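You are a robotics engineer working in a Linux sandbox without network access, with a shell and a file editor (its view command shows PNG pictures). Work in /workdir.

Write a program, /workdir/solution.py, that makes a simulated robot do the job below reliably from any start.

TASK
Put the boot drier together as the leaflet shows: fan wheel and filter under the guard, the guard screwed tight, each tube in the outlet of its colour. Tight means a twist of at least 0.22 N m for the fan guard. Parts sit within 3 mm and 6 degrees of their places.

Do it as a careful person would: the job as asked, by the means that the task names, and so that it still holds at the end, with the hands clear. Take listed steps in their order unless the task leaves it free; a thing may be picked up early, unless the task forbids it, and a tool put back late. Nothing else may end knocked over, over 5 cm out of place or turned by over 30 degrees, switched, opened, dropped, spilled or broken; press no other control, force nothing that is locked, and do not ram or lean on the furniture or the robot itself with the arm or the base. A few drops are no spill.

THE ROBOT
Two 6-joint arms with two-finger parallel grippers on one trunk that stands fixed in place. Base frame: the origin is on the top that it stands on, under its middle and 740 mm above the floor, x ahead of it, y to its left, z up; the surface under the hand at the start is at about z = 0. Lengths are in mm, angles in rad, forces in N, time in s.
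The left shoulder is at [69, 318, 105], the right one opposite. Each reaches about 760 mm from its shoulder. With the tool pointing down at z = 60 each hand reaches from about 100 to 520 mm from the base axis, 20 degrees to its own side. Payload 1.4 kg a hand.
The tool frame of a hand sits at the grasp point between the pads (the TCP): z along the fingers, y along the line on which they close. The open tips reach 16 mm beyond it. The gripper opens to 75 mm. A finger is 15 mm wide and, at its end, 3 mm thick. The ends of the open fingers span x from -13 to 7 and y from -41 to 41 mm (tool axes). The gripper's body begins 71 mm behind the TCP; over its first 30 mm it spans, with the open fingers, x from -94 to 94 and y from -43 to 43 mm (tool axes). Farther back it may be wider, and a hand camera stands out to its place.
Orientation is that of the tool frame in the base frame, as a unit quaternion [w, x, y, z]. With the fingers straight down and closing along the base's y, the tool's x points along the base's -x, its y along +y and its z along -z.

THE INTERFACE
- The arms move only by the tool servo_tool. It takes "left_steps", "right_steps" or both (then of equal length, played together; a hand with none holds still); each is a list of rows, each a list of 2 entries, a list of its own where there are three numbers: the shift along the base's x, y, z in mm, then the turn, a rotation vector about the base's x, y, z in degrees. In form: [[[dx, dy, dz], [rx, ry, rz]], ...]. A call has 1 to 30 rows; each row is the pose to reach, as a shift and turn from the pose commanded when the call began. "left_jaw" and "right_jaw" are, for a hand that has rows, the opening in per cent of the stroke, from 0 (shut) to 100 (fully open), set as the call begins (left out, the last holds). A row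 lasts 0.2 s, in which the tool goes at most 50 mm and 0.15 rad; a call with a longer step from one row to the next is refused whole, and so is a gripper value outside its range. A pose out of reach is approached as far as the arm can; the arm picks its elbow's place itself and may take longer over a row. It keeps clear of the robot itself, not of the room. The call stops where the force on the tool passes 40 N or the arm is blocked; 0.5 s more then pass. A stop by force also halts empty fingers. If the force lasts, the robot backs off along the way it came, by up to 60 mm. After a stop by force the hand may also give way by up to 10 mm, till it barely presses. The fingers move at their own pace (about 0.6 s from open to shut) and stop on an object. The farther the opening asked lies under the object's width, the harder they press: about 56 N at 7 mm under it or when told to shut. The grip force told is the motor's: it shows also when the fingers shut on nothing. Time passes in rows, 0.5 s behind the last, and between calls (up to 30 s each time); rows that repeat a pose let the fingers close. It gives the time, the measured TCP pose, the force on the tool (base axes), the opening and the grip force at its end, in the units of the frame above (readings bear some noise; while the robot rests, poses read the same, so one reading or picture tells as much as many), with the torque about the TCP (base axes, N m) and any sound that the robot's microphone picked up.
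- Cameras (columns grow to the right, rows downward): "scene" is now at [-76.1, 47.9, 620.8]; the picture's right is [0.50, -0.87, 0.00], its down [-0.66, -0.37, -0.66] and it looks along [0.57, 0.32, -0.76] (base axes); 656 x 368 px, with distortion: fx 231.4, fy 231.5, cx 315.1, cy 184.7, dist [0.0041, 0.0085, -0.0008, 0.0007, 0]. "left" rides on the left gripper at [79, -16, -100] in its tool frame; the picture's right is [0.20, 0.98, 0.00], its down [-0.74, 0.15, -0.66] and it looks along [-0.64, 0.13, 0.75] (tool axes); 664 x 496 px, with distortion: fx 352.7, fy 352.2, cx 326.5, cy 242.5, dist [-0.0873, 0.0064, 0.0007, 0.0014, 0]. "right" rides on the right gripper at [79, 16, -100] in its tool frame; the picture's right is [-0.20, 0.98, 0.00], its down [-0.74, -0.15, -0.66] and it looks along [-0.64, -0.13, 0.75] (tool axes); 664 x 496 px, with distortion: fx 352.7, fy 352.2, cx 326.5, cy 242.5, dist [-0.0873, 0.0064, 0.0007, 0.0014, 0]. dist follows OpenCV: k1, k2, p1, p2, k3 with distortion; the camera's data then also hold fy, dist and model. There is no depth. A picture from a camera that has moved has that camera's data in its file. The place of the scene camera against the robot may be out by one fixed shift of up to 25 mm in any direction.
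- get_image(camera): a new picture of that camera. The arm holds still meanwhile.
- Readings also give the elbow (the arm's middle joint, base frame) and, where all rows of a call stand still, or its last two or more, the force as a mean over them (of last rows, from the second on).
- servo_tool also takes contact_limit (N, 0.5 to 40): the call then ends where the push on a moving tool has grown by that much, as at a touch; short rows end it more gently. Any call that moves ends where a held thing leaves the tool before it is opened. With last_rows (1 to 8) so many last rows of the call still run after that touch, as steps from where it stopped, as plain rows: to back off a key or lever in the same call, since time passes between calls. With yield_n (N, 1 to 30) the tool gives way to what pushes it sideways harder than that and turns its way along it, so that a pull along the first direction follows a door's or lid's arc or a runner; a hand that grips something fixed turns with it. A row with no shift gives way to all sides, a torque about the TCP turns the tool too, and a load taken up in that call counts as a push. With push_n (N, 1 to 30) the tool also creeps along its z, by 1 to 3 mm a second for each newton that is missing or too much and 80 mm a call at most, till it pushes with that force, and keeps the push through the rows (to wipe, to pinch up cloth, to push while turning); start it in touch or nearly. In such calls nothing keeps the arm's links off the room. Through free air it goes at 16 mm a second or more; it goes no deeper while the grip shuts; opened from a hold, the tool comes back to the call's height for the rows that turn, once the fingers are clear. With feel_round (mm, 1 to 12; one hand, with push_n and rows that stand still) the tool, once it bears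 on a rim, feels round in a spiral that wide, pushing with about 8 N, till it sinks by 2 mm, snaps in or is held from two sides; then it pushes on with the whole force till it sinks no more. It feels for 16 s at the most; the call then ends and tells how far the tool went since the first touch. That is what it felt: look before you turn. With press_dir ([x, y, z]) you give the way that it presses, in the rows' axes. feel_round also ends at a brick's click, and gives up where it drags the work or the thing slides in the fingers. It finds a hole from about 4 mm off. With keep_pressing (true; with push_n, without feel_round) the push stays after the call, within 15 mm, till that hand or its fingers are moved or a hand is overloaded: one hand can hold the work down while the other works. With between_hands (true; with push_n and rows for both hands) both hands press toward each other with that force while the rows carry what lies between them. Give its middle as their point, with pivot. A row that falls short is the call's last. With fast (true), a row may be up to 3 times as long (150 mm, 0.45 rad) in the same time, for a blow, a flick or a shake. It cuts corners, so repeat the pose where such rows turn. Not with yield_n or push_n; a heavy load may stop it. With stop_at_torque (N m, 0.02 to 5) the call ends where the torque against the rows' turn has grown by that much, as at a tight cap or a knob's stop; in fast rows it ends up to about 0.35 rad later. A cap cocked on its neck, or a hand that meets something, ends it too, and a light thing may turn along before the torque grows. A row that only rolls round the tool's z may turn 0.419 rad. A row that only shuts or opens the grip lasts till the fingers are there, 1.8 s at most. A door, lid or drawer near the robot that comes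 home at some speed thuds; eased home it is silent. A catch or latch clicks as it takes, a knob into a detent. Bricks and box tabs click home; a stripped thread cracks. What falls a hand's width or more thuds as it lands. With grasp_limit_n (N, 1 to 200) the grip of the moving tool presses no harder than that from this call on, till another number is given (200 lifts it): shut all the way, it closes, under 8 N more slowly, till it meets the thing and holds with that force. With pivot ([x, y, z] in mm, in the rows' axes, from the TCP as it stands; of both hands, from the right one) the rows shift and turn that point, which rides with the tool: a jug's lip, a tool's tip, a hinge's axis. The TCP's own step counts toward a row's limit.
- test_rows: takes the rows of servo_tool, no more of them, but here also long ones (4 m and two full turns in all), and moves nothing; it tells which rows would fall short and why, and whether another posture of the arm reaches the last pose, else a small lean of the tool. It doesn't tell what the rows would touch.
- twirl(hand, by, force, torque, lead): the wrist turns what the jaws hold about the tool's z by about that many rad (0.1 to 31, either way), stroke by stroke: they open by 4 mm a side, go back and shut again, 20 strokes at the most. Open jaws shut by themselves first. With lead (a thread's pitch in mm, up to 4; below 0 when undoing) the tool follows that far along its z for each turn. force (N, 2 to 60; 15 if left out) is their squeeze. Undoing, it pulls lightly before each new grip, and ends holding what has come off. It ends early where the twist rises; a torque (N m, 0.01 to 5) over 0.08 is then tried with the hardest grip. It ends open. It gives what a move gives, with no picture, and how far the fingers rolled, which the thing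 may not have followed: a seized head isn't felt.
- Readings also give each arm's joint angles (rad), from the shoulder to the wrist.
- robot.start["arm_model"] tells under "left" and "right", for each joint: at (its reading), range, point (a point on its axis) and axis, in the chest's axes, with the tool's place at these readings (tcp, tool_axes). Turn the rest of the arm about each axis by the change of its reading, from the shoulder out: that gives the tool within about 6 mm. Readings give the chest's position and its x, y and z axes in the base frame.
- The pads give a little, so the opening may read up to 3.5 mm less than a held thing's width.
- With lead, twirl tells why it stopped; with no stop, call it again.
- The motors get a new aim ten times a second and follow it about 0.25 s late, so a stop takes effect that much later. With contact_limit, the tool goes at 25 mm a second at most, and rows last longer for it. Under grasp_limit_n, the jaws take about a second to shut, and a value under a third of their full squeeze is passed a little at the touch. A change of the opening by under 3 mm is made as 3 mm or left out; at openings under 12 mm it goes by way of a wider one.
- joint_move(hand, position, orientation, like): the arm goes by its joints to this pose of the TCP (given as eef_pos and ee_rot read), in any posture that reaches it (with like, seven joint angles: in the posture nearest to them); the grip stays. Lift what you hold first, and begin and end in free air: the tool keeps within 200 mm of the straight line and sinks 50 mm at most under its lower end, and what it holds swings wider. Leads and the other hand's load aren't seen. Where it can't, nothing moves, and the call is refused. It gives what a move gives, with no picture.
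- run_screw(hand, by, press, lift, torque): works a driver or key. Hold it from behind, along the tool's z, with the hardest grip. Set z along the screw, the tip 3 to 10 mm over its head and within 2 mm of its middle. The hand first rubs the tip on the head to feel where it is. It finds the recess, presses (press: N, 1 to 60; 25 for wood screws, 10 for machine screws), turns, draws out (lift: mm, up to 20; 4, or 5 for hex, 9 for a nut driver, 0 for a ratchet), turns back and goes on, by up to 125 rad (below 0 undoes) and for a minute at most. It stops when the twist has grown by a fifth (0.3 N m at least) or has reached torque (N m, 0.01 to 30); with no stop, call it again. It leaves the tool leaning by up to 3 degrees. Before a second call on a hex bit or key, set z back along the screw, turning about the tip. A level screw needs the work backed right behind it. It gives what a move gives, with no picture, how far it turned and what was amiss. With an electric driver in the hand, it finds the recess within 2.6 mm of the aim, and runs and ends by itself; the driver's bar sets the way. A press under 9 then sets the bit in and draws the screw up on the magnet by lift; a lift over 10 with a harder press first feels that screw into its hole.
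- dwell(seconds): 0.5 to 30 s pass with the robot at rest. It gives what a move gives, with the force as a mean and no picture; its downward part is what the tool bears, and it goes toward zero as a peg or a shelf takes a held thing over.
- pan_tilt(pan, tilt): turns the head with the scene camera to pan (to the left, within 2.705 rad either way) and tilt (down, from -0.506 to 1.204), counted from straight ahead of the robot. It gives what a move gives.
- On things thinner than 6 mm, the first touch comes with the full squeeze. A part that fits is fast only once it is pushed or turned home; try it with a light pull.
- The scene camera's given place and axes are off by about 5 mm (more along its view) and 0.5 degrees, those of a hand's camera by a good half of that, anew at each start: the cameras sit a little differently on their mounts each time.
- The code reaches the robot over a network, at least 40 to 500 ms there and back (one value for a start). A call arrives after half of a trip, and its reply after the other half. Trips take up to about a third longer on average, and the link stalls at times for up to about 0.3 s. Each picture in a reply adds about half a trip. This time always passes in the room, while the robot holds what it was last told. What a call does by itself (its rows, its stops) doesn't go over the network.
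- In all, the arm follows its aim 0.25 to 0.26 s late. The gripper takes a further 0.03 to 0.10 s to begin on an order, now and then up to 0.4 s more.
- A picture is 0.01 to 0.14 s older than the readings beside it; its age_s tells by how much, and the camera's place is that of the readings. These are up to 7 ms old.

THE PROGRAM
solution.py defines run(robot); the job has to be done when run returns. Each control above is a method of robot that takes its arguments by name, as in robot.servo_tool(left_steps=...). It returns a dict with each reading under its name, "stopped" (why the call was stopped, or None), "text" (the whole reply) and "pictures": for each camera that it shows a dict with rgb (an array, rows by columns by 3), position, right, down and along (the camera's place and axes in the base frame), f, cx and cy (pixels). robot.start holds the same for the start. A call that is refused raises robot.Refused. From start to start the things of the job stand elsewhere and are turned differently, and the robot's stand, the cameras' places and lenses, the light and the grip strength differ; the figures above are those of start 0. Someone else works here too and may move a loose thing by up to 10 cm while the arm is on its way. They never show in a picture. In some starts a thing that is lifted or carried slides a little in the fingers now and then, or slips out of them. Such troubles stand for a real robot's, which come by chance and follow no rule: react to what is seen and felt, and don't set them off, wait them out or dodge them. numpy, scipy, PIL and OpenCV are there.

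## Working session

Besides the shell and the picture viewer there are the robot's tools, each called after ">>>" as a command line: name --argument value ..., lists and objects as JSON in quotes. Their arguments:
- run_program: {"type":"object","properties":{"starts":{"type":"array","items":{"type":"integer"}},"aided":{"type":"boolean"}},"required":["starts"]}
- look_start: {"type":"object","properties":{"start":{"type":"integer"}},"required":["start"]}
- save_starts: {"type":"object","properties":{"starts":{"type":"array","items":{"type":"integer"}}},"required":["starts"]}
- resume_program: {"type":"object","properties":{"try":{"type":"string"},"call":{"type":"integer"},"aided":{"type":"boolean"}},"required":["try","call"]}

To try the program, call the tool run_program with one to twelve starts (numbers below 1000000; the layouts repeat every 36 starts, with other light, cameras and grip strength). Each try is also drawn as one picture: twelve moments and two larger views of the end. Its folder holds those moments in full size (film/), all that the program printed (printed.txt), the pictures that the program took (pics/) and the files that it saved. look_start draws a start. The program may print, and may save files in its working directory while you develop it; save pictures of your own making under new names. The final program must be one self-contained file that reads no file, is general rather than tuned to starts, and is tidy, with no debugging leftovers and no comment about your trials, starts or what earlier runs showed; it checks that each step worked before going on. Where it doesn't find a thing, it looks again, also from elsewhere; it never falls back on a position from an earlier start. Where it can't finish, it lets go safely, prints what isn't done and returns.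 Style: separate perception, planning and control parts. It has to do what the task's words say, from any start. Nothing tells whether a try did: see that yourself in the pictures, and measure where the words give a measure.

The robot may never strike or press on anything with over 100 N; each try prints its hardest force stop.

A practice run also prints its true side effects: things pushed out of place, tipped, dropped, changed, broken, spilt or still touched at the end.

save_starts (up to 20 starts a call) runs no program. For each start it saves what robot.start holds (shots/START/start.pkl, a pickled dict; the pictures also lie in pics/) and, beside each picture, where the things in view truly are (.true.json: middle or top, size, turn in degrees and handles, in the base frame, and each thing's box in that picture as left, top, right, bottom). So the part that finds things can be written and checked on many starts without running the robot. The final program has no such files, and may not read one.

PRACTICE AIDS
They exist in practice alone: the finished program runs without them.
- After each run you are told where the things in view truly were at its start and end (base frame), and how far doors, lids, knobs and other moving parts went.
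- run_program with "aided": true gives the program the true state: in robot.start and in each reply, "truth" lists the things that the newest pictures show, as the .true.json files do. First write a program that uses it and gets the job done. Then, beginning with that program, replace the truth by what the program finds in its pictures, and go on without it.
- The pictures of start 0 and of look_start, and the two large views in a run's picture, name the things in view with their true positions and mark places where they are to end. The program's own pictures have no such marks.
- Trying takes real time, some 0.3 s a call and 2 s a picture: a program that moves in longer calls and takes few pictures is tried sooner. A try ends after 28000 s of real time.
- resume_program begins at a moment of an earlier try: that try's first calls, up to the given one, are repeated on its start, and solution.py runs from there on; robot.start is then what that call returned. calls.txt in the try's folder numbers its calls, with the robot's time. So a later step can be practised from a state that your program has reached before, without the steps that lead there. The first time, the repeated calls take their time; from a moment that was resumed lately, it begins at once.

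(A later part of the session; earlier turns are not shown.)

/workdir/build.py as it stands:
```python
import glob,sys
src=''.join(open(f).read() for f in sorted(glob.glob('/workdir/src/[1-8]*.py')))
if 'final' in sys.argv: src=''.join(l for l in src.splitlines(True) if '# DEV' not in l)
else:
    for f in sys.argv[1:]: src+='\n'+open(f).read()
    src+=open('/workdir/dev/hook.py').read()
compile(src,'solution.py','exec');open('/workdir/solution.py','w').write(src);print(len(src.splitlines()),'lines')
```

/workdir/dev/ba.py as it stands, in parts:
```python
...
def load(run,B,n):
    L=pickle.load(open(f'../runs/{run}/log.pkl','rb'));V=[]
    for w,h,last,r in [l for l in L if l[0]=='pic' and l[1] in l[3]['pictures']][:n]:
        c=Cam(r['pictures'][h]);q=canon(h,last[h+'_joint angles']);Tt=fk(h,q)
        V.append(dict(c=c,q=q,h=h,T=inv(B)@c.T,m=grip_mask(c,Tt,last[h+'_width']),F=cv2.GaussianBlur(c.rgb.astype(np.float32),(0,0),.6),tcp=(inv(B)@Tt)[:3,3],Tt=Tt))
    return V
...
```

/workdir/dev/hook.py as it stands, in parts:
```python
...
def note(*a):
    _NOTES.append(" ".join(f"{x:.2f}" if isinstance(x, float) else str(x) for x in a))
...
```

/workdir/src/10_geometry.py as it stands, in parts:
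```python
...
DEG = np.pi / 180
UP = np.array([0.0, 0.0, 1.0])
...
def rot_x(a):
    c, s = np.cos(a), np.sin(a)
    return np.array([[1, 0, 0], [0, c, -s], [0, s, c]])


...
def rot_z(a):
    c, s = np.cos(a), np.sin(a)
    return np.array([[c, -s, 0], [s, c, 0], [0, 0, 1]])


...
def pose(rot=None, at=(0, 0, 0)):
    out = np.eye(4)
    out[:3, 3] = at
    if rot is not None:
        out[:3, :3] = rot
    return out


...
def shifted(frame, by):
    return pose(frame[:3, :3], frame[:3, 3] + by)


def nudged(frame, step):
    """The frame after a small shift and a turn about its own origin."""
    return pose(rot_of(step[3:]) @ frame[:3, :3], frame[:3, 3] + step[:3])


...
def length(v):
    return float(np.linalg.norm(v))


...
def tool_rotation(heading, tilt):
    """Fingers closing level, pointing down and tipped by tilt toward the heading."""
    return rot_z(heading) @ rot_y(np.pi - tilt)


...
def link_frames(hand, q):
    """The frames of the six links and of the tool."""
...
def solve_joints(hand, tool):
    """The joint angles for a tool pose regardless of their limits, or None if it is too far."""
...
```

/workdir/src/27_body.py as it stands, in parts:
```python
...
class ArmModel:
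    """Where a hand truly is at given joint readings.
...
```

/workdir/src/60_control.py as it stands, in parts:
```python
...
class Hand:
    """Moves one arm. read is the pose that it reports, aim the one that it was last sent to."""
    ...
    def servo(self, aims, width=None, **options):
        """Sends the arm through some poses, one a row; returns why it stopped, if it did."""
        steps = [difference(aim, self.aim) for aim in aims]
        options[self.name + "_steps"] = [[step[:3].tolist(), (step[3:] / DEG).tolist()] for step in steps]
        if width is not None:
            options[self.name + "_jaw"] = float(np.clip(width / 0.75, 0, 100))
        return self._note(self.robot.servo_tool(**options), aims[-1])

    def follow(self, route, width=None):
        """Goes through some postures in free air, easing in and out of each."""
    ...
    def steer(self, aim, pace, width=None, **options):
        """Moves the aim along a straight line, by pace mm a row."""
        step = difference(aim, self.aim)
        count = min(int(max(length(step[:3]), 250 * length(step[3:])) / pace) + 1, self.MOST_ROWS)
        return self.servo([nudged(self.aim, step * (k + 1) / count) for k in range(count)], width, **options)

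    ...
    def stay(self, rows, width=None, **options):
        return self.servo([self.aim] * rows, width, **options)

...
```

View /workdir/runs/012_start0/film.png

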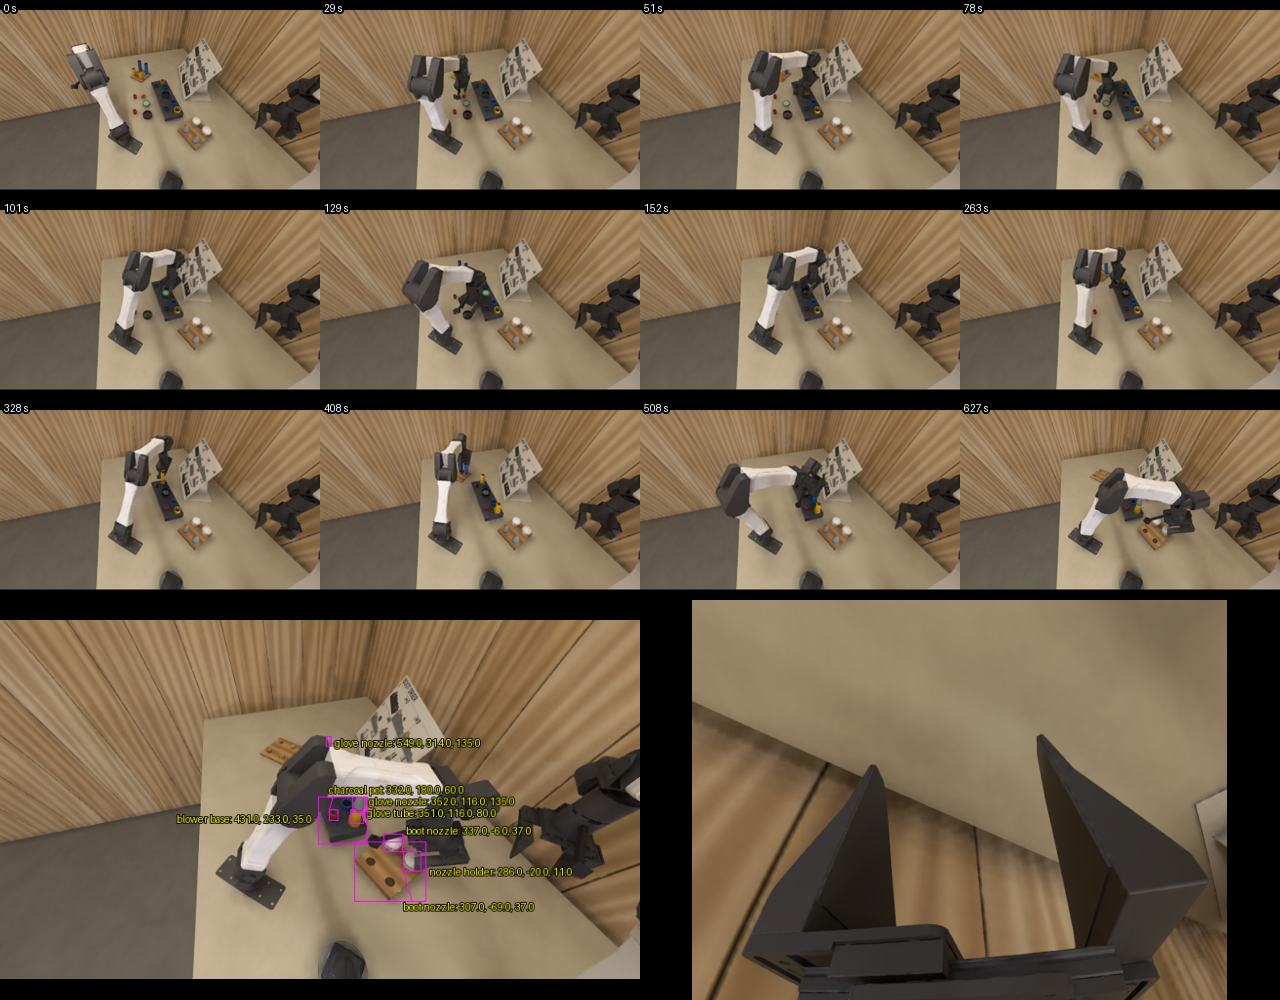

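View /workdir/pics/a.png

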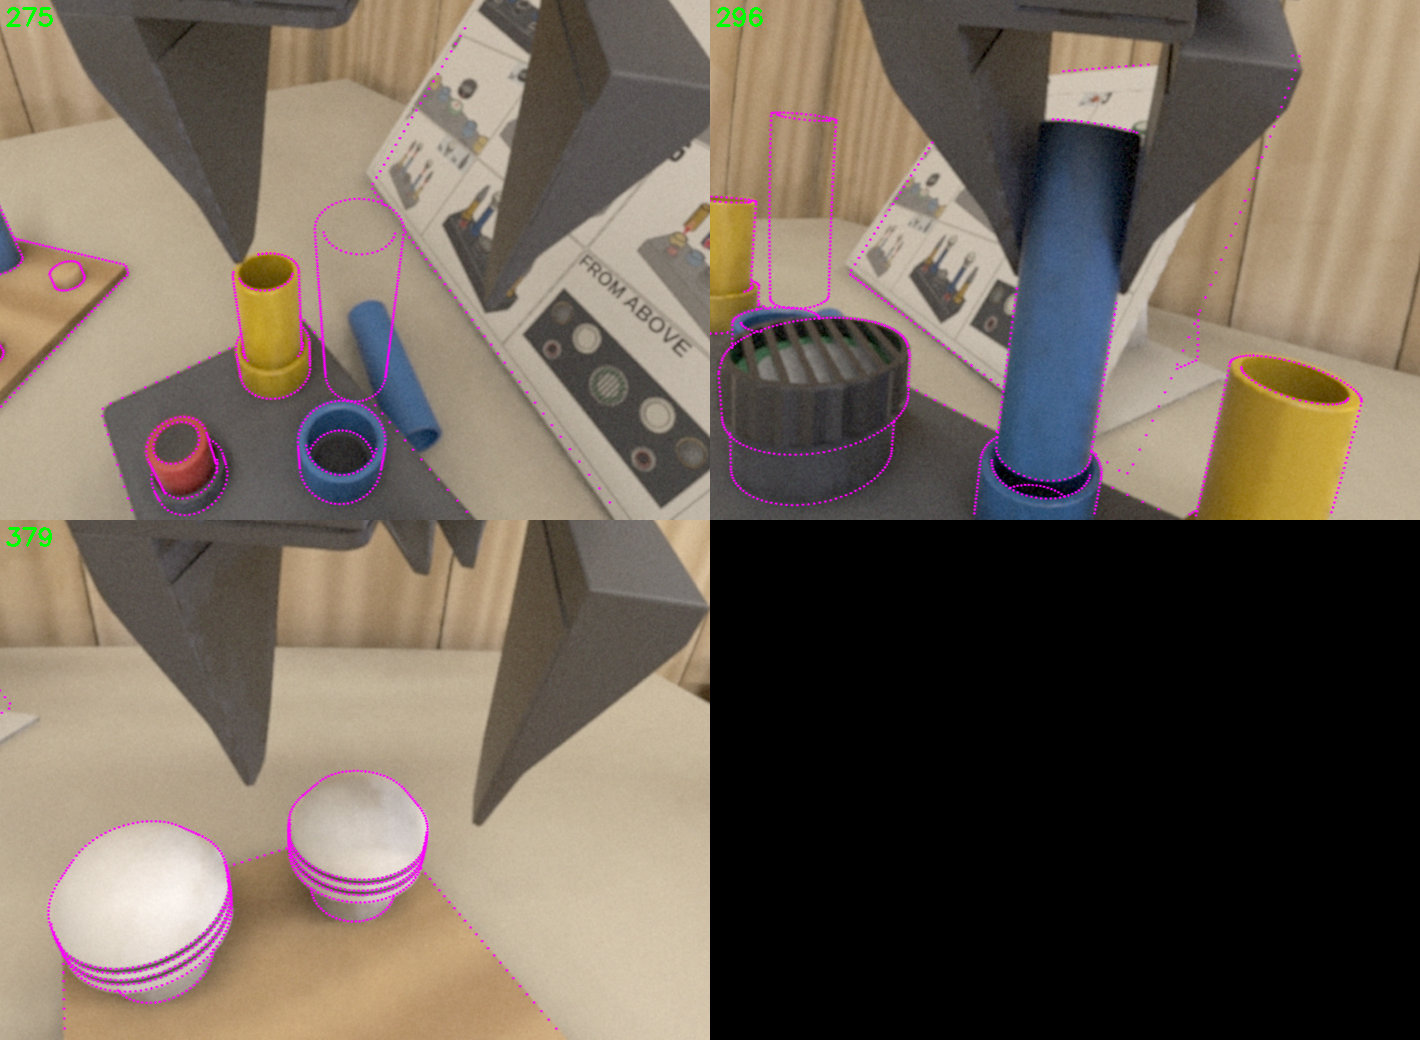

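```bash
cd /workdir; cat > dev/kfit.py <<'E'
import numpy as np,re,ast,pickle
D=[];T=[]
for r in ('011','012'):
    for l in open(f'/workdir/runs/{r}_start0/notes.txt'):
        if l.startswith('K '):
            a,b=re.findall(r'\[.*?\]',l);D.append(ast.literal_eval(a));T.append(ast.literal_eval(b))
D=np.array(D);T=np.array(T)
for j in range(6):
    A=np.c_[D[:,j],np.ones(len(D))];k=np.linalg.lstsq(A,T[:,j],rcond=None)[0]
    print(j+1,k.round(3),'res',(T[:,j]-A@k).std().round(3),'range',D[:,j].min(),D[:,j].max())
L=pickle.load(open('/workdir/runs/012_start0/log.pkl','rb'))
last={}
for n,(name,kw,r) in enumerate(L):
    if name=='twirl': print(n,r['text'][:900])
    for t in r.get('truth') or []:
        if t['name'] in('fan guard','air filter','fan wheel'):
            s={k:v for k,v in t.items() if k not in('box','name','boxes')}
            if last.get(t['name'])!=s: print(n,t['name'],s)
            last[t['name']]=s
E
python dev/kfit.py | cut -c1-220 | head -90
```

```text
1 [-20.557  -0.062] res 0.193 range -0.0054 0.0043
2 [58.005 -1.373] res 0.586 range -0.0465 -0.0111
3 [55.034 -1.142] res 0.547 range -0.0421 -0.0117
4 [ 6.941 -0.552] res 0.419 range -0.0619 0.0602
5 [5.225 0.054] res 0.078 range -0.01 0.0049
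6 [-4.175 -0.007] res 0.041 range -0.0088 0.014
0 fan wheel {'centre': [381.0, 386.0, 10.0], 'size': [43.0, 42.0, 20.0], 'yaw': -122.0, 'tilt': 0, 'foot_top_z': [0.0, 20.0]}
0 air filter {'centre': [333.0, 331.0, 6.0], 'size': [52.0, 52.0, 12.0], 'yaw': -120.0, 'tilt': 0, 'foot_top_z': [0.0, 12.0]}
0 fan guard {'centre': [257.0, 274.0, 10.0], 'size': [60.0, 57.0, 19.0], 'yaw': -127.0, 'tilt': 0, 'foot_top_z': [0.0, 19.0]}
23 fan wheel {'centre': [382.0, 387.0, 10.0], 'size': [43.0, 42.0, 20.0], 'yaw': -123.0, 'tilt': 2, 'foot_top_z': [0.0, 21.0]}
24 fan wheel {'centre': [380.0, 386.0, 24.0], 'size': [43.0, 42.0, 20.0], 'yaw': -122.0, 'tilt': 2, 'foot_top_z': [13.0, 35.0]}
26 fan wheel {'centre': [431.0, 233.0, 96.0], 'size': [43.0, 42.0, 20.0], 'yaw': -156.0, 'tilt': 2, 'foot_top_z': [85.0, 107.0]}
28 fan wheel {'centre': [430.0, 233.0, 87.0], 'size': [43.0, 42.0, 20.0], 'yaw': -156.0, 'tilt': 1, 'foot_top_z': [77.0, 98.0]}
29 fan wheel {'centre': [432.0, 233.0, 83.0], 'size': [43.0, 42.0, 20.0], 'yaw': -156.0, 'tilt': 1, 'foot_top_z': [72.0, 94.0]}
31 fan wheel {'centre': [430.0, 233.0, 81.0], 'size': [43.0, 42.0, 20.0], 'yaw': -156.0, 'tilt': 1, 'foot_top_z': [71.0, 92.0]}
33 fan wheel {'centre': [431.0, 233.0, 81.0], 'size': [43.0, 42.0, 20.0], 'yaw': -156.0, 'tilt': 1, 'foot_top_z': [70.0, 92.0]}
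34 fan wheel {'centre': [432.0, 232.0, 80.0], 'size': [43.0, 42.0, 20.0], 'yaw': -156.0, 'tilt': 1, 'foot_top_z': [70.0, 91.0]}
36 fan wheel {'centre': [433.0, 232.0, 70.0], 'size': [43.0, 42.0, 20.0], 'yaw': -156.0, 'tilt': 1, 'foot_top_z': [60.0, 81.0]}
37 fan wheel {'centre': [431.0, 233.0, 63.0], 'size': [43.0, 42.0, 20.0], 'yaw': -156.0, 'tilt': 1, 'foot_top_z': [53.0, 73.0]}
38 fan wheel {'centre': [431.0, 233.0, 55.0], 'size': [43.0, 42.0, 20.0], 'yaw': -155.0, 'tilt': 1, 'foot_top_z': [45.0, 66.0]}
41 fan wheel {'centre': [432.0, 233.0, 55.0], 'size': [43.0, 42.0, 20.0], 'yaw': -156.0, 'tilt': 1, 'foot_top_z': [45.0, 66.0]}
42 fan wheel {'centre': [432.0, 233.0, 55.0], 'size': [43.0, 42.0, 20.0], 'yaw': -155.0, 'tilt': 1, 'foot_top_z': [45.0, 66.0]}
43 fan wheel {'centre': [431.0, 233.0, 55.0], 'size': [43.0, 42.0, 20.0], 'yaw': -152.0, 'tilt': 0, 'foot_top_z': [45.0, 65.0]}
55 air filter {'centre': [334.0, 331.0, 6.0], 'size': [52.0, 52.0, 12.0], 'yaw': -120.0, 'tilt': 0, 'foot_top_z': [0.0, 12.0]}
56 air filter {'centre': [331.0, 330.0, 20.0], 'size': [52.0, 52.0, 12.0], 'yaw': -119.0, 'tilt': 1, 'foot_top_z': [14.0, 26.0]}
58 air filter {'centre': [430.0, 234.0, 91.0], 'size': [52.0, 52.0, 12.0], 'yaw': -134.0, 'tilt': 1, 'foot_top_z': [84.0, 97.0]}
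60 air filter {'centre': [431.0, 234.0, 83.0], 'size': [52.0, 52.0, 12.0], 'yaw': -134.0, 'tilt': 1, 'foot_top_z': [77.0, 90.0]}
61 air filter {'centre': [431.0, 233.0, 79.0], 'size': [52.0, 52.0, 12.0], 'yaw': -134.0, 'tilt': 1, 'foot_top_z': [73.0, 86.0]}
62 air filter {'centre': [431.0, 233.0, 79.0], 'size': [52.0, 52.0, 12.0], 'yaw': -134.0, 'tilt': 1, 'foot_top_z': [72.0, 85.0]}
66 air filter {'centre': [431.0, 232.0, 77.0], 'size': [52.0, 52.0, 12.0], 'yaw': -134.0, 'tilt': 1, 'foot_top_z': [71.0, 84.0]}
67 air filter {'centre': [431.0, 233.0, 76.0], 'size': [52.0, 52.0, 12.0], 'yaw': -134.0, 'tilt': 1, 'foot_top_z': [70.0, 82.0]}
69 air filter {'centre': [431.0, 232.0, 77.0], 'size': [52.0, 52.0, 12.0], 'yaw': -134.0, 'tilt': 1, 'foot_top_z': [70.0, 83.0]}
70 air filter {'centre': [432.0, 233.0, 72.0], 'size': [52.0, 52.0, 12.0], 'yaw': -134.0, 'tilt': 1, 'foot_top_z': [66.0, 79.0]}
72 air filter {'centre': [431.0, 233.0, 72.0], 'size': [52.0, 52.0, 12.0], 'yaw': -134.0, 'tilt': 1, 'foot_top_z': [66.0, 79.0]}
74 air filter {'centre': [431.0, 233.0, 73.0], 'size': [52.0, 52.0, 12.0], 'yaw': -134.0, 'tilt': 1, 'foot_top_z': [66.0, 79.0]}
75 air filter {'centre': [431.0, 233.0, 72.0], 'size': [52.0, 52.0, 12.0], 'yaw': -134.0, 'tilt': 1, 'foot_top_z': [66.0, 79.0]}
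77 air filter {'centre': [431.0, 233.0, 73.0], 'size': [52.0, 52.0, 12.0], 'yaw': -133.0, 'tilt': 1, 'foot_top_z': [66.0, 80.0]}
78 air filter {'centre': [431.0, 233.0, 72.0], 'size': [52.0, 52.0, 12.0], 'yaw': -133.0, 'tilt': 0, 'foot_top_z': [66.0, 78.0]}
91 fan guard {'centre': [257.0, 274.0, 10.0], 'size': [60.0, 57.0, 19.0], 'yaw': -126.0, 'tilt': 0, 'foot_top_z': [0.0, 19.0]}
92 fan guard {'centre': [255.0, 274.0, 25.0], 'size': [60.0, 57.0, 19.0], 'yaw': -126.0, 'tilt': 0, 'foot_top_z': [15.0, 35.0]}
94 fan guard {'centre': [430.0, 235.0, 100.0], 'size': [60.0, 57.0, 19.0], 'yaw': -131.0, 'tilt': 2, 'foot_top_z': [89.0, 111.0]}
96 fan guard {'centre': [429.0, 232.0, 93.0], 'size': [60.0, 57.0, 19.0], 'yaw': -132.0, 'tilt': 1, 'foot_top_z': [83.0, 103.0]}
97 fan guard {'centre': [430.0, 232.0, 92.0], 'size': [60.0, 57.0, 19.0], 'yaw': -132.0, 'tilt': 1, 'foot_top_z': [83.0, 102.0]}
98 fan guard {'centre': [430.0, 232.0, 91.0], 'size': [60.0, 57.0, 19.0], 'yaw': -132.0, 'tilt': 1, 'foot_top_z': [81.0, 101.0]}
101 fan guard {'centre': [430.0, 233.0, 88.0], 'size': [60.0, 57.0, 19.0], 'yaw': -132.0, 'tilt': 1, 'foot_top_z': [79.0, 98.0]}
102 fan guard {'centre': [431.0, 233.0, 88.0], 'size': [60.0, 57.0, 19.0], 'yaw': -132.0, 'tilt': 1, 'foot_top_z': [78.0, 98.0]}
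103 fan guard {'centre': [430.0, 233.0, 86.0], 'size': [60.0, 57.0, 19.0], 'yaw': -132.0, 'tilt': 1, 'foot_top_z': [76.0, 96.0]}
104 fan guard {'centre': [430.0, 233.0, 80.0], 'size': [60.0, 57.0, 19.0], 'yaw': -132.0, 'tilt': 1, 'foot_top_z': [70.0, 90.0]}
105 fan guard {'centre': [431.0, 233.0, 77.0], 'size': [60.0, 57.0, 19.0], 'yaw': -130.0, 'tilt': 0, 'foot_top_z': [67.0, 87.0]}
107 t: 220.0
left_eef_pos: [430.8, 232.1, 79.9]
left_ee_rot: [0.005, 0.921, 0.389, 0.029]
left_contact_force: [-2.3, 1.1, -1.6]
left_mean force: [-2.42, 1.11, -0.92]
left_torque: [-0.05, -0.02, 0.03]
left_width: 74.5
left_grip_force: 0.1
left_joint angles: [0.298, 0.281, 0.0, 1.693, 1.117, 1.6, -2.046]
left_elbow: [149.0, 272.9, 359.1]
right_eef_pos: [394.3, -296.5, 121.3]
right_ee_rot: [-0.023, 0.001, 1.0, 0.002]
right_contact_force: [-0.6, -0.3, 0.3]
right_mean force: [0.13, 0.16, 0.13]
right_torque: [0.02, 0.0, 0.0]
right_width: 74.9
right_grip_force: 0.0
right_joint angles: [0.007, 0.464, 0.0, 1.276, 1.45, 1.567, 0.009]
right_elbow: [198.1, -298.8, 341.0]
chest position: [-0.1, -0.1, 105.0]
chest axes: [[1.0, 0.0, 0.0], [0.0, 1.0, 0.0], [0.0, 0.0, 1.0]]
head pan, tilt: [0.518, 0.857]
fingers rolled: 2.112
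strokes: 5
107 fan guard {'centre': [431.0, 233.0, 76.0], 'size': [60.0, 57.0, 19.0], 'yaw': 115.0, 'tilt': 0, 'foot_top_z': [67.0, 86.0]}
```

```bash
cd /workdir; cat > dev/kfit.py <<'E'
import pickle
exec(open('/workdir/src/10_geometry.py').read())
np.set_printoptions(suppress=True,precision=3,linewidth=200)
def rt(r,h='left'):
    w,x,y,z=r[h+'_ee_rot'];return pose(Rotation.from_quat([x,y,z,w]).as_matrix(),r[h+'_eef_pos'])
def tau(r,h='left'):
    T=rt(r);q=solve_joints(h,T);F=np.array(link_frames(h,q)[:6]);ax=F[range(6),:3,[2,1,1,1,0,2]]
    return np.cross(ax,T[:3,3]-F[:,:3,3])@np.array(r[h+'_contact_force'])/1000+ax@r[h+'_torque']
X=[];Y=[];FR=[]
for run in('011','012'):
    L=pickle.load(open(f'/workdir/runs/{run}_start0/log.pkl','rb'))
    prev=None
    for n,(name,kw,r) in enumerate(L):
        if name=='get_image':continue
        if name=='servo_tool' and prev is not None and set(kw)=={'left_steps'}:
            s=np.array(kw['left_steps'][-1]).ravel();s[3:]*=DEG
            if length(s[:3])<45:
                a=rt(prev);b=rt(r)
                dc=solve_joints('left',nudged(a,s))-solve_joints('left',a)
                dq=solve_joints('left',b)-solve_joints('left',a)
                X.append(dq-dc);Y.append(tau(r)-tau(prev))
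                if length(s[:3])<4: FR.append(tau(r))
        prev=r if 'left_ee_rot' in r else None
X=np.array(X);Y=np.array(Y);FR=np.array(FR)
print('free tau std',FR.std(0),'max',np.percentile(abs(FR),95,axis=0))
import matplotlib
E
cat >> dev/kfit.py <<'E'
E
sed -i '$d' dev/kfit.py
cat >> dev/kfit.py <<'E'
ims=[]
for j in range(6):
    x,y=X[:,j],Y[:,j];print(j+1,'y|x',(x@y/(x@x)).round(1),'x|y',(y@y/(x@y)).round(1),'corr',np.corrcoef(x,y)[0,1].round(2),abs(x).max().round(3),abs(y).max().round(2))
    im=np.full((300,300,3),255,np.uint8)
    for a,b in zip(x/abs(x).max(),y/abs(y).max()): cv2.circle(im,(int(150+145*a),int(150-145*b)),2,(0,0,0),-1)
    cv2.rectangle(im,(0,0),(299,299),(0,0,255));ims.append(im)
cv2.imwrite('/workdir/pics/a.png',np.vstack([np.hstack(ims[:3]),np.hstack(ims[3:])]))
E
python dev/kfit.py
```

```text
free tau std [0.225 0.455 0.842 0.62  0.1   0.045] max [0.476 0.92  1.845 1.316 0.193 0.082]
1 y|x -27.2 x|y -767.7 corr -0.19 0.009 1.41
2 y|x 70.9 x|y 220.4 corr 0.57 0.036 5.33
3 y|x 74.3 x|y 210.1 corr 0.6 0.046 4.59
4 y|x -6.2 x|y -999.0 corr -0.08 0.061 3.34
5 y|x 4.4 x|y 462.5 corr 0.1 0.017 0.42
6 y|x 0.2 x|y 2154.2 corr 0.01 0.023 0.19
```

View /workdir/pics/a.png

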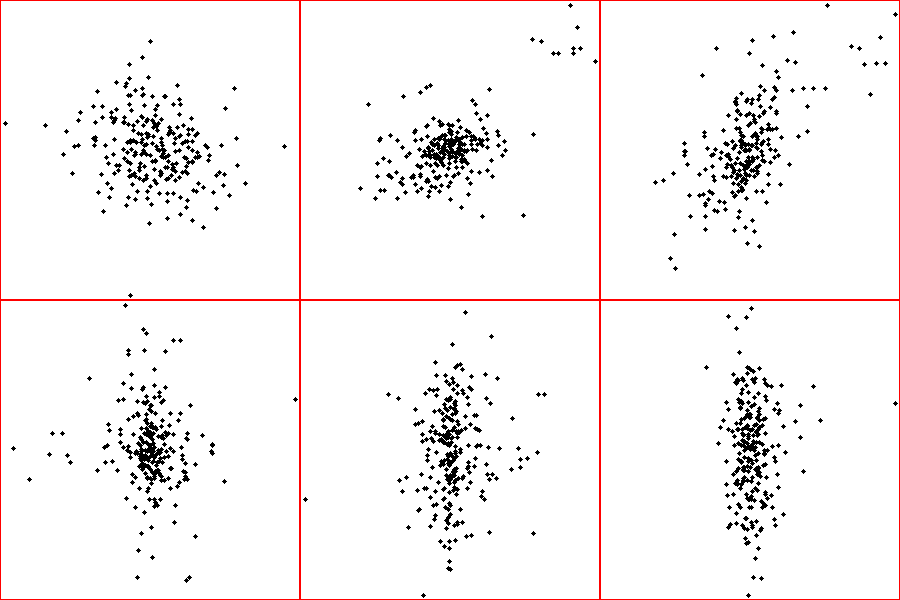

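```bash
cd /workdir; grep -n "^10[3-8] " runs/012_start0/notes.txt | cut -c1-200; cat > dev/x2.py <<'E'
def run(robot):
    h=Hand(robot,ArmModel('left',pose()))
    def show(tag):
        r=h.reply;T={t['name']:t for t in r.get('truth') or []};g=T.get('fan guard',{});b=T.get('blower base',{})
        print(tag,'q6 %.3f lag %.3f'%(h.q[5],h.q[5]-solve_joints('left',h.aim)[5]),'Tz',r['left_torque'][2],'w',h.width,'g',r['left_grip_force'],'z %.1f'%h.read[2,3],g.get('yaw'),g.get('centre'),g.get('foot_top_z'),b.get('yaw'),r['stopped'] or '',r.get('sound') or '')
    show('start')
    h.stay(1,0.0,grasp_limit_n=200)
    def roll(a,n=1,**k): h.servo([h.aim@pose(rot_z(a*(i+1)/n)) for i in range(n)],**k)
    for k in range(40):
        if h.q[5]>1.85:
            h.stay(1,75.0);roll(-2.4,8);h.stay(1,0.0);show('regrip')
        t=abs(h.reply['left_torque'][2])
        roll(0.3 if t<0.12 else 0.04);show(k)
        if t>0.75: break
    print(h.reply['text'][-200:])
E
python build.py dev/x2.py
```

```text
162:103 servo 1r [-0.1  0.8 -0.4]  t 151.80 p [430.5, 231.8, 95.4] F [1.9, -0.9, 0.7] Tz -0.01 w 58.30 g 32.80 
163:104 servo 4r [ 0. -0. -7.]  t 153.40 p [429.8, 231.5, 88.9] F [0.3, -0.2, 0.6] Tz 0.03 w 58.30 g 32.50 
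165:105 servo 4r [-1.3 -1.5 -9.1]  t 154.90 p [430.1, 230.5, 85.6] F [1.6, 1.0, 0.5] Tz 0.01 w 58.00 g 30.60 
167:106 servo 3r [ 0. -0. -6.]  t 156.30 p [430.3, 231.4, 85.1] F [-1.9, -0.1, 4.5] Tz -0.09 w 58.00 g 30.40 
171:107 twirl  {'by': 12.0, 'force': 30, 'torque': 0.35, 'lead': 2.0} t 220.00 p [430.8, 232.1, 79.9] F [-2.3, 1.1, -1.6] Tz 0.03 w 74.50 g 0.10 fingers rolled: 2.112 / strokes: 5
172:108 servo 1r [0. 0. 0.] {'left_jaw': 98.67} t 220.90 p [430.8, 232.1, 80.0] F [-1.8, 1.8, -2.1] Tz 0.02 w 74.50 g 0.10 
1749 lines
```

>>> resume_program --try "012_start0" --call 106 --aided true

```text
start 0: the program ran to its end; ended at 218 s after 53 calls; force stops 0; side effects: airer guard is still touched; picture: runs/013_start0/film.png
truly, at the start (base frame, mm): fan wheel middle [381.0, 386.0, 10.0], turned -122.0 degrees; air filter middle [333.0, 331.0, 6.0], turned -120.0 degrees; charcoal pot middle [343.0, 433.0, 15.0], turned -97.0 degrees; charcoal pot middle [234.0, 355.0, 15.0], turned -172.0 degrees; glove tube middle [547.0, 583.0, 45.0], turned -95.0 degrees; glove nozzle middle [265.0, 28.0, 42.0], turned -115.0 degrees; boot tube middle [626.0, 576.0, 60.0], turned -95.0 degrees; boot nozzle middle [337.0, -6.0, 37.0], turned -115.0 degrees; boot tube middle [620.0, 506.0, 60.0], turned -95.0 degrees; boot nozzle middle [307.0, -69.0, 37.0], turned -115.0 degrees; glove tube middle [541.0, 513.0, 45.0], turned -95.0 degrees; glove nozzle middle [235.0, -35.0, 42.0], turned -115.0 degrees; fan guard middle [257.0, 274.0, 10.0], turned -127.0 degrees; nozzle holder middle [286.0, -21.0, 11.0], turned -115.0 degrees; tube board middle [583.0, 544.0, 11.0], turned -95.0 degrees
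truly, at the end (base frame, mm): fan wheel middle [431.0, 233.0, 55.0], turned -152.0 degrees; air filter middle [431.0, 233.0, 72.0], turned -133.0 degrees; charcoal pot middle [343.0, 433.0, 15.0], turned -97.0 degrees; charcoal pot middle [234.0, 355.0, 15.0], turned -172.0 degrees; glove tube middle [547.0, 583.0, 45.0], turned -95.0 degrees; glove nozzle middle [265.0, 28.0, 42.0], turned -115.0 degrees; boot nozzle middle [337.0, -6.0, 37.0], turned -115.0 degrees; boot tube middle [620.0, 506.0, 60.0], turned -95.0 degrees; boot nozzle middle [307.0, -69.0, 37.0], turned -115.0 degrees; glove tube middle [541.0, 513.0, 45.0], turned -95.0 degrees; glove nozzle middle [235.0, -35.0, 42.0], turned -115.0 degrees; blower base middle [431.0, 233.0, 35.0], turned -135.0 degrees; nozzle holder middle [286.0, -21.0, 11.0], turned -115.0 degrees; leaflet middle [722.0, 123.0, 133.0], turned -153.0 degrees; tube board middle [583.0, 544.0, 11.0], turned -95.0 degrees
1 -63.0 [431.0, 233.0, 75.0] [65.0, 84.0] -135.0  
20 q6 0.636 lag -0.037 Tz 0.07 w 58.3 g 55.5 z 76.1 -80.0 [431.0, 233.0, 74.0] [65.0, 84.0] -135.0  
21 q6 0.911 lag -0.039 Tz 0.05 w 58.0 g 55.4 z 76.2 -97.0 [431.0, 233.0, 74.0] [65.0, 84.0] -135.0  
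22 q6 1.189 lag -0.045 Tz 0.1 w 58.0 g 55.9 z 77.1 -115.0 [431.0, 233.0, 74.0] [65.0, 84.0] -135.0  
23 q6 1.473 lag -0.054 Tz 0.05 w 58.0 g 55.5 z 77.0 -132.0 [431.0, 233.0, 74.0] [64.0, 84.0] -135.0  
24 q6 1.774 lag -0.058 Tz 0.04 w 58.0 g 55.5 z 77.7 -149.0 [431.0, 233.0, 74.0] [64.0, 83.0] -135.0  
25 q6 2.038 lag -0.109 Tz 0.06 w 58.0 g 54.7 z 77.8 -164.0 [431.0, 233.0, 74.0] [64.0, 83.0] -135.0  
regrip q6 -0.203 lag -0.067 Tz -0.01 w 59.0 g 55.8 z 75.9 -164.0 [431.0, 233.0, 74.0] [64.0, 83.0] -135.0  
26 q6 0.057 lag -0.075 Tz 0.08 w 59.0 g 55.5 z 75.7 180.0 [431.0, 233.0, 74.0] [64.0, 83.0] -135.0  
27 q6 0.324 lag -0.077 Tz 0.06 w 59.0 g 55.7 z 76.0 163.0 [431.0, 233.0, 73.0] [64.0, 83.0] -135.0  
28 q6 0.599 lag -0.074 Tz 0.06 w 59.0 g 55.0 z 76.6 145.0 [431.0, 233.0, 73.0] [64.0, 83.0] -135.0  
29 q6 0.874 lag -0.075 Tz 0.1 w 59.0 g 55.9 z 76.6 128.0 [431.0, 233.0, 73.0] [64.0, 83.0] -135.0  
30 q6 1.155 lag -0.079 Tz 0.07 w 59.0 g 55.7 z 76.7 111.0 [431.0, 233.0, 73.0] [64.0, 83.0] -135.0  
31 q6 1.446 lag -0.081 Tz 0.11 w 59.0 g 56.1 z 77.1 93.0 [431.0, 233.0, 73.0] [63.0, 82.0] -135.0  
32 q6 1.727 lag -0.104 Tz 0.04 w 59.0 g 55.8 z 77.6 77.0 [431.0, 233.0, 73.0] [63.0, 82.0] -135.0  
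33 q6 2.029 lag -0.117 Tz 0.06 w 59.0 g 55.4 z 77.9 60.0 [431.0, 233.0, 73.0] [63.0, 82.0] -135.0  
regrip q6 -0.204 lag -0.068 Tz 0.01 w 58.3 g 55.9 z 75.1 60.0 [431.0, 233.0, 73.0] [63.0, 82.0] -135.0  
34 q6 0.054 lag -0.078 Tz 0.09 w 58.3 g 56.3 z 75.0 44.0 [431.0, 233.0, 72.0] [63.0, 82.0] -135.0  
35 q6 0.321 lag -0.080 Tz 0.08 w 58.3 g 55.9 z 75.3 27.0 [431.0, 233.0, 72.0] [63.0, 82.0] -135.0  
36 q6 0.595 lag -0.078 Tz 0.06 w 58.3 g 55.5 z 75.5 10.0 [431.0, 233.0, 72.0] [63.0, 82.0] -135.0  
37 q6 0.882 lag -0.068 Tz 0.08 w 58.3 g 55.8 z 76.0 -8.0 [431.0, 233.0, 72.0] [62.0, 82.0] -135.0  
38 q6 1.167 lag -0.067 Tz 0.09 w 58.3 g 55.8 z 76.0 -25.0 [431.0, 233.0, 72.0] [62.0, 81.0] -135.0  
39 q6 1.453 lag -0.074 Tz 0.05 w 58.3 g 55.9 z 76.6 -42.0 [431.0, 233.0, 72.0] [62.0, 81.0] -135.0  
41.0]
left joints allow a turn about the tool's z of: [0.524, -3.665]
chest position: [-0.1, -0.1, 105.0]
chest axes: [[1.0, 0.0, 0.0], [0.0, 1.0, 0.0], [0.0, 0.0, 1.0]]
head pan, tilt: [0.518, 0.857]
calls 54 mishaps []
```

```bash
cd /workdir; head -12 runs/013_start0/printed.txt; sed -i 's/roll(0.3 if t<0.12 else 0.04)/roll(0.15 if t<0.14 else 0.03)/; s/range(40)/range(32)/' dev/x2.py; python build.py dev/x2.py; tail -3 runs/013_start0/calls.txt | cut -c1-200
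```

```text
start q6 0.025 lag 0.000 Tz -0.11 w 58.0 g 30.8 z 85.2 -130.0 [431.0, 233.0, 77.0] [67.0, 87.0] -135.0  
0 q6 0.280 lag -0.013 Tz 0.15 w 58.0 g 54.6 z 85.4 -145.0 [431.0, 233.0, 77.0] [67.0, 86.0] -135.0  
1 q6 0.314 lag -0.014 Tz 0.08 w 58.0 g 54.8 z 85.2 -148.0 [431.0, 233.0, 77.0] [67.0, 86.0] -135.0  
2 q6 0.591 lag -0.008 Tz 0.09 w 58.0 g 54.7 z 85.6 -165.0 [431.0, 233.0, 77.0] [67.0, 86.0] -135.0  
3 q6 0.871 lag -0.004 Tz 0.09 w 57.6 g 55.0 z 85.5 178.0 [431.0, 233.0, 77.0] [67.0, 86.0] -135.0  
4 q6 1.156 lag -0.001 Tz 0.08 w 58.0 g 54.4 z 85.2 161.0 [431.0, 233.0, 76.0] [67.0, 86.0] -135.0  
5 q6 1.452 lag 0.004 Tz 0.1 w 58.0 g 55.2 z 85.9 143.0 [431.0, 233.0, 76.0] [67.0, 86.0] -135.0  
6 q6 1.732 lag -0.017 Tz 0.07 w 57.6 g 55.0 z 86.0 127.0 [431.0, 233.0, 76.0] [67.0, 86.0] -135.0  
7 q6 2.033 lag -0.029 Tz 0.05 w 57.6 g 54.4 z 86.2 110.0 [431.0, 233.0, 76.0] [66.0, 86.0] -135.0  
regrip q6 -0.210 lag -0.003 Tz 0.0 w 56.5 g 55.3 z 75.5 110.0 [431.0, 233.0, 76.0] [66.0, 86.0] -135.0  
8 q6 0.046 lag -0.014 Tz 0.1 w 56.5 g 55.8 z 75.5 94.0 [431.0, 233.0, 76.0] [66.0, 85.0] -135.0  
9 q6 0.307 lag -0.022 Tz 0.06 w 56.5 g 55.3 z 75.6 77.0 [431.0, 233.0, 76.0] [66.0, 85.0] -135.0  
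1749 lines
157 215.5 s servo_tool
158 216.4 s servo_tool
159 217.4 s servo_tool
```

>>> resume_program --try "013_start0" --call 159 --aided true

```text
start 0: the program ran to its end; ended at 238 s after 19 calls; force stops 0; side effects: airer guard is still touched; picture: runs/014_start0/film.png
truly, at the start (base frame, mm): fan wheel middle [381.0, 386.0, 10.0], turned -122.0 degrees; air filter middle [333.0, 331.0, 6.0], turned -120.0 degrees; charcoal pot middle [343.0, 433.0, 15.0], turned -97.0 degrees; charcoal pot middle [234.0, 355.0, 15.0], turned -172.0 degrees; glove tube middle [547.0, 583.0, 45.0], turned -95.0 degrees; glove nozzle middle [265.0, 28.0, 42.0], turned -115.0 degrees; boot tube middle [626.0, 576.0, 60.0], turned -95.0 degrees; boot nozzle middle [337.0, -6.0, 37.0], turned -115.0 degrees; boot tube middle [620.0, 506.0, 60.0], turned -95.0 degrees; boot nozzle middle [307.0, -69.0, 37.0], turned -115.0 degrees; glove tube middle [541.0, 513.0, 45.0], turned -95.0 degrees; glove nozzle middle [235.0, -35.0, 42.0], turned -115.0 degrees; fan guard middle [257.0, 274.0, 10.0], turned -127.0 degrees; nozzle holder middle [286.0, -21.0, 11.0], turned -115.0 degrees; tube board middle [583.0, 544.0, 11.0], turned -95.0 degrees
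truly, at the end (base frame, mm): air filter middle [431.0, 233.0, 72.0], turned -134.0 degrees; glove nozzle middle [265.0, 28.0, 42.0], turned -115.0 degrees; boot tube middle [626.0, 576.0, 60.0], turned -95.0 degrees; boot nozzle middle [337.0, -6.0, 37.0], turned -115.0 degrees; boot tube middle [620.0, 506.0, 60.0], turned -95.0 degrees; boot nozzle middle [307.0, -69.0, 37.0], turned -115.0 degrees; glove tube middle [541.0, 513.0, 45.0], turned -95.0 degrees; glove nozzle middle [235.0, -35.0, 42.0], turned -115.0 degrees; fan guard middle [431.0, 233.0, 71.0], turned -141.0 degrees; blower base middle [431.0, 233.0, 35.0], turned -135.0 degrees; nozzle holder middle [286.0, -21.0, 11.0], turned -115.0 degrees; leaflet middle [722.0, 123.0, 133.0], turned -153.0 degrees; tube board middle [583.0, 544.0, 11.0], turned -95.0 degrees
start q6 1.451 lag 0.000 Tz 0.06 w 58.3 g 55.9 z 76.6 -42.0 [431.0, 233.0, 72.0] [62.0, 81.0] -135.0  
0 q6 1.600 lag -0.000 Tz 0.04 w 58.3 g 55.7 z 76.5 -51.0 [431.0, 233.0, 72.0] [62.0, 81.0] -135.0  
1 q6 1.739 lag -0.013 Tz 0.06 w 58.3 g 56.0 z 76.8 -59.0 [431.0, 233.0, 72.0] [62.0, 81.0] -135.0  
2 q6 1.878 lag -0.029 Tz 0.05 w 58.3 g 55.6 z 77.0 -66.0 [431.0, 233.0, 72.0] [62.0, 81.0] -135.0  
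regrip q6 -0.347 lag -0.007 Tz -0.03 w 56.5 g 56.0 z 73.9 -65.0 [431.0, 233.0, 72.0] [62.0, 81.0] -135.0  
3 q6 -0.228 lag -0.023 Tz 0.1 w 56.5 g 55.6 z 73.6 -72.0 [431.0, 233.0, 71.0] [62.0, 81.0] -135.0  
4 q6 -0.094 lag -0.023 Tz 0.09 w 56.5 g 55.5 z 73.3 -81.0 [431.0, 233.0, 71.0] [62.0, 81.0] -135.0  
5 q6 0.044 lag -0.019 Tz 0.12 w 56.5 g 55.8 z 73.8 -89.0 [431.0, 233.0, 71.0] [62.0, 81.0] -135.0  
6 q6 0.177 lag -0.020 Tz 0.11 w 56.5 g 55.8 z 73.5 -98.0 [431.0, 233.0, 71.0] [62.0, 81.0] -135.0  
7 q6 0.314 lag -0.018 Tz 0.08 w 56.5 g 55.8 z 73.8 -106.0 [431.0, 233.0, 71.0] [62.0, 81.0] -135.0  
8 q6 0.454 lag -0.013 Tz 0.1 w 56.5 g 55.6 z 73.8 -115.0 [431.0, 233.0, 71.0] [62.0, 81.0] -135.0  
9 q6 0.590 lag -0.013 Tz 0.08 w 56.5 g 55.6 z 74.1 -124.0 [431.0, 233.0, 71.0] [62.0, 81.0] -135.0  
10 q6 0.721 lag -0.019 Tz 0.2 w 56.5 g 55.6 z 74.2 -132.0 [431.0, 233.0, 71.0] [61.0, 81.0] -135.0  
11 q6 0.750 lag -0.018 Tz 0.1 w 56.5 g 55.7 z 73.9 -134.0 [431.0, 233.0, 71.0] [61.0, 81.0] -135.0  
12 q6 0.853 lag -0.053 Tz 0.73 w 56.5 g 55.6 z 74.4 -140.0 [431.0, 233.0, 71.0] [61.0, 80.0] -135.0  
13 q6 0.871 lag -0.063 Tz 0.77 w 56.5 g 55.5 z 73.9 -140.0 [431.0, 233.0, 71.0] [61.0, 80.0] -135.0  
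14 q6 0.882 lag -0.080 Tz 0.74 w 56.5 g 54.8 z 74.0 -141.0 [431.0, 233.0, 71.0] [61.0, 80.0] -135.0  
41.0]
left joints allow a turn about the tool's z of: [1.047, -3.142]
chest position: [-0.1, -0.1, 105.0]
chest axes: [[1.0, 0.0, 0.0], [0.0, 1.0, 0.0], [0.0, 0.0, 1.0]]
head pan, tilt: [0.518, 0.857]
calls 20 mishaps []
```

```bash
cd /workdir; tail -5 runs/014_start0/notes.txt | cut -c1-250; tail -1 runs/014_start0/calls.txt; cat > dev/x2.py <<'E'
def run(robot):
    h=Hand(robot,ArmModel('left',pose()))
    def show(tag):
        r=h.reply;T={t['name']:t for t in r.get('truth') or []};g=T.get('fan guard',{});b=T.get('blower base',{})
        print(tag,'q6 %.3f lag %.3f'%(h.q[5],h.q[5]-solve_joints('left',h.aim)[5]),'Tz',r['left_torque'][2],g.get('yaw'),g.get('foot_top_z'),b.get('yaw'),r['stopped'] or '',r.get('sound') or '')
    def roll(a,n=1,**k): h.servo([h.aim@pose(rot_z(a*(i+1)/n)) for i in range(n)],**k)
    for k in range(8): roll(0.05);show(k)
    roll(-0.15,3);show('back')
    h.stay(1,75.0);show('open');h.aim=h.read
    h.steer(shifted(h.aim,UP*90),20)
    for head,tilt,side in((0,50,0),(0,0,35),(0,0,-35),(90,45,0)):
        R=rot_x(side*DEG)@tool_rotation(head*DEG,tilt*DEG)
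        T=pose(R,np.array([330,300,60])-R[:,2]*15) if head==0 and side==0 else pose(R,np.array([300,290,60])-R[:,2]*15)
        if head==0 and side==0: T=shifted(T,(100,160,0))
        q=solve_joints('left',shifted(T,UP*90))
        h.follow([h.q,q],0.0);h.steer(shifted(T,-UP*40),20);h.aim=h.read
        for k in range(7):
            h.steer(shifted(h.aim,-UP*8),10)
            note('K',np.r_[h.q,h.q-solve_joints('left',h.aim),h.force].round(4).tolist())
        h.steer(shifted(T,UP*90),20)
E
python build.py dev/x2.py
```

```text
16 servo 1r [0. 0. 0.]  t 234.90 p [427.8, 233.3, 73.9] F [3.5, 1.9, 1.8] Tz 0.10 w 56.50 g 55.70 
17 servo 1r [0. 0. 0.]  t 235.90 p [428.2, 233.4, 74.4] F [10.6, 2.3, 3.0] Tz 0.73 w 56.50 g 55.60 
18 servo 1r [0. 0. 0.]  t 236.80 p [428.0, 233.7, 73.9] F [-0.9, 2.4, -0.2] Tz 0.77 w 56.50 g 55.50 
19 servo 1r [0. 0. 0.]  t 237.80 p [428.1, 233.6, 74.0] F [3.4, 3.3, 0.8] Tz 0.74 w 56.50 g 54.80 
cpu 0.04
178 237.8 s servo_tool
1754 lines
```

>>> resume_program --try "014_start0" --call 178 --aided true

```text
start 0: the program ran to its end; ended at 309 s after 51 calls; force stops 2, the hardest at 44 N; side effects: none; picture: runs/015_start0/film.png
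truly, at the start (base frame, mm): fan wheel middle [381.0, 386.0, 10.0], turned -122.0 degrees; air filter middle [333.0, 331.0, 6.0], turned -120.0 degrees; charcoal pot middle [343.0, 433.0, 15.0], turned -97.0 degrees; charcoal pot middle [234.0, 355.0, 15.0], turned -172.0 degrees; glove tube middle [547.0, 583.0, 45.0], turned -95.0 degrees; glove nozzle middle [265.0, 28.0, 42.0], turned -115.0 degrees; boot tube middle [626.0, 576.0, 60.0], turned -95.0 degrees; boot nozzle middle [337.0, -6.0, 37.0], turned -115.0 degrees; boot tube middle [620.0, 506.0, 60.0], turned -95.0 degrees; boot nozzle middle [307.0, -69.0, 37.0], turned -115.0 degrees; glove tube middle [541.0, 513.0, 45.0], turned -95.0 degrees; glove nozzle middle [235.0, -35.0, 42.0], turned -115.0 degrees; fan guard middle [257.0, 274.0, 10.0], turned -127.0 degrees; nozzle holder middle [286.0, -21.0, 11.0], turned -115.0 degrees; tube board middle [583.0, 544.0, 11.0], turned -95.0 degrees
truly, at the end (base frame, mm): air filter middle [433.0, 221.0, 72.0], turned -141.0 degrees; charcoal pot middle [343.0, 433.0, 15.0], turned -97.0 degrees; charcoal pot middle [234.0, 355.0, 15.0], turned -172.0 degrees; glove nozzle middle [265.0, 28.0, 42.0], turned -115.0 degrees; boot tube middle [626.0, 576.0, 60.0], turned -95.0 degrees; boot nozzle middle [337.0, -6.0, 37.0], turned -115.0 degrees; boot nozzle middle [307.0, -69.0, 37.0], turned -115.0 degrees; glove nozzle middle [235.0, -35.0, 42.0], turned -115.0 degrees; fan guard middle [434.0, 221.0, 71.0], turned -155.0 degrees; blower base middle [434.0, 221.0, 35.0], turned -141.0 degrees; nozzle holder middle [286.0, -21.0, 11.0], turned -115.0 degrees; leaflet middle [722.0, 123.0, 133.0], turned -153.0 degrees
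0 q6 0.914 lag -0.014 Tz 0.88 -143.0 [61.0, 80.0] -135.0  
1 q6 0.944 lag -0.031 Tz 1.09 -144.0 [61.0, 80.0] -136.0  
2 q6 0.977 lag -0.045 Tz 1.24 -146.0 [61.0, 80.0] -136.0  
3 q6 1.018 lag -0.051 Tz 1.54 -148.0 [61.0, 80.0] -137.0  
4 q6 1.048 lag -0.068 Tz 1.53 -150.0 [61.0, 81.0] -138.0  
5 q6 1.080 lag -0.084 Tz 1.65 -152.0 [62.0, 81.0] -139.0  
6 q6 1.125 lag -0.087 Tz 1.66 -153.0 [62.0, 81.0] -140.0  
7 q6 1.165 lag -0.095 Tz 1.75 -155.0 [61.0, 81.0] -141.0  
back q6 1.148 lag 0.031 Tz 0.39 -155.0 [61.0, 80.0] -141.0  
open q6 1.172 lag 0.056 Tz 0.02 -155.0 [61.0, 80.0] -141.0  
calls 52 mishaps []
```

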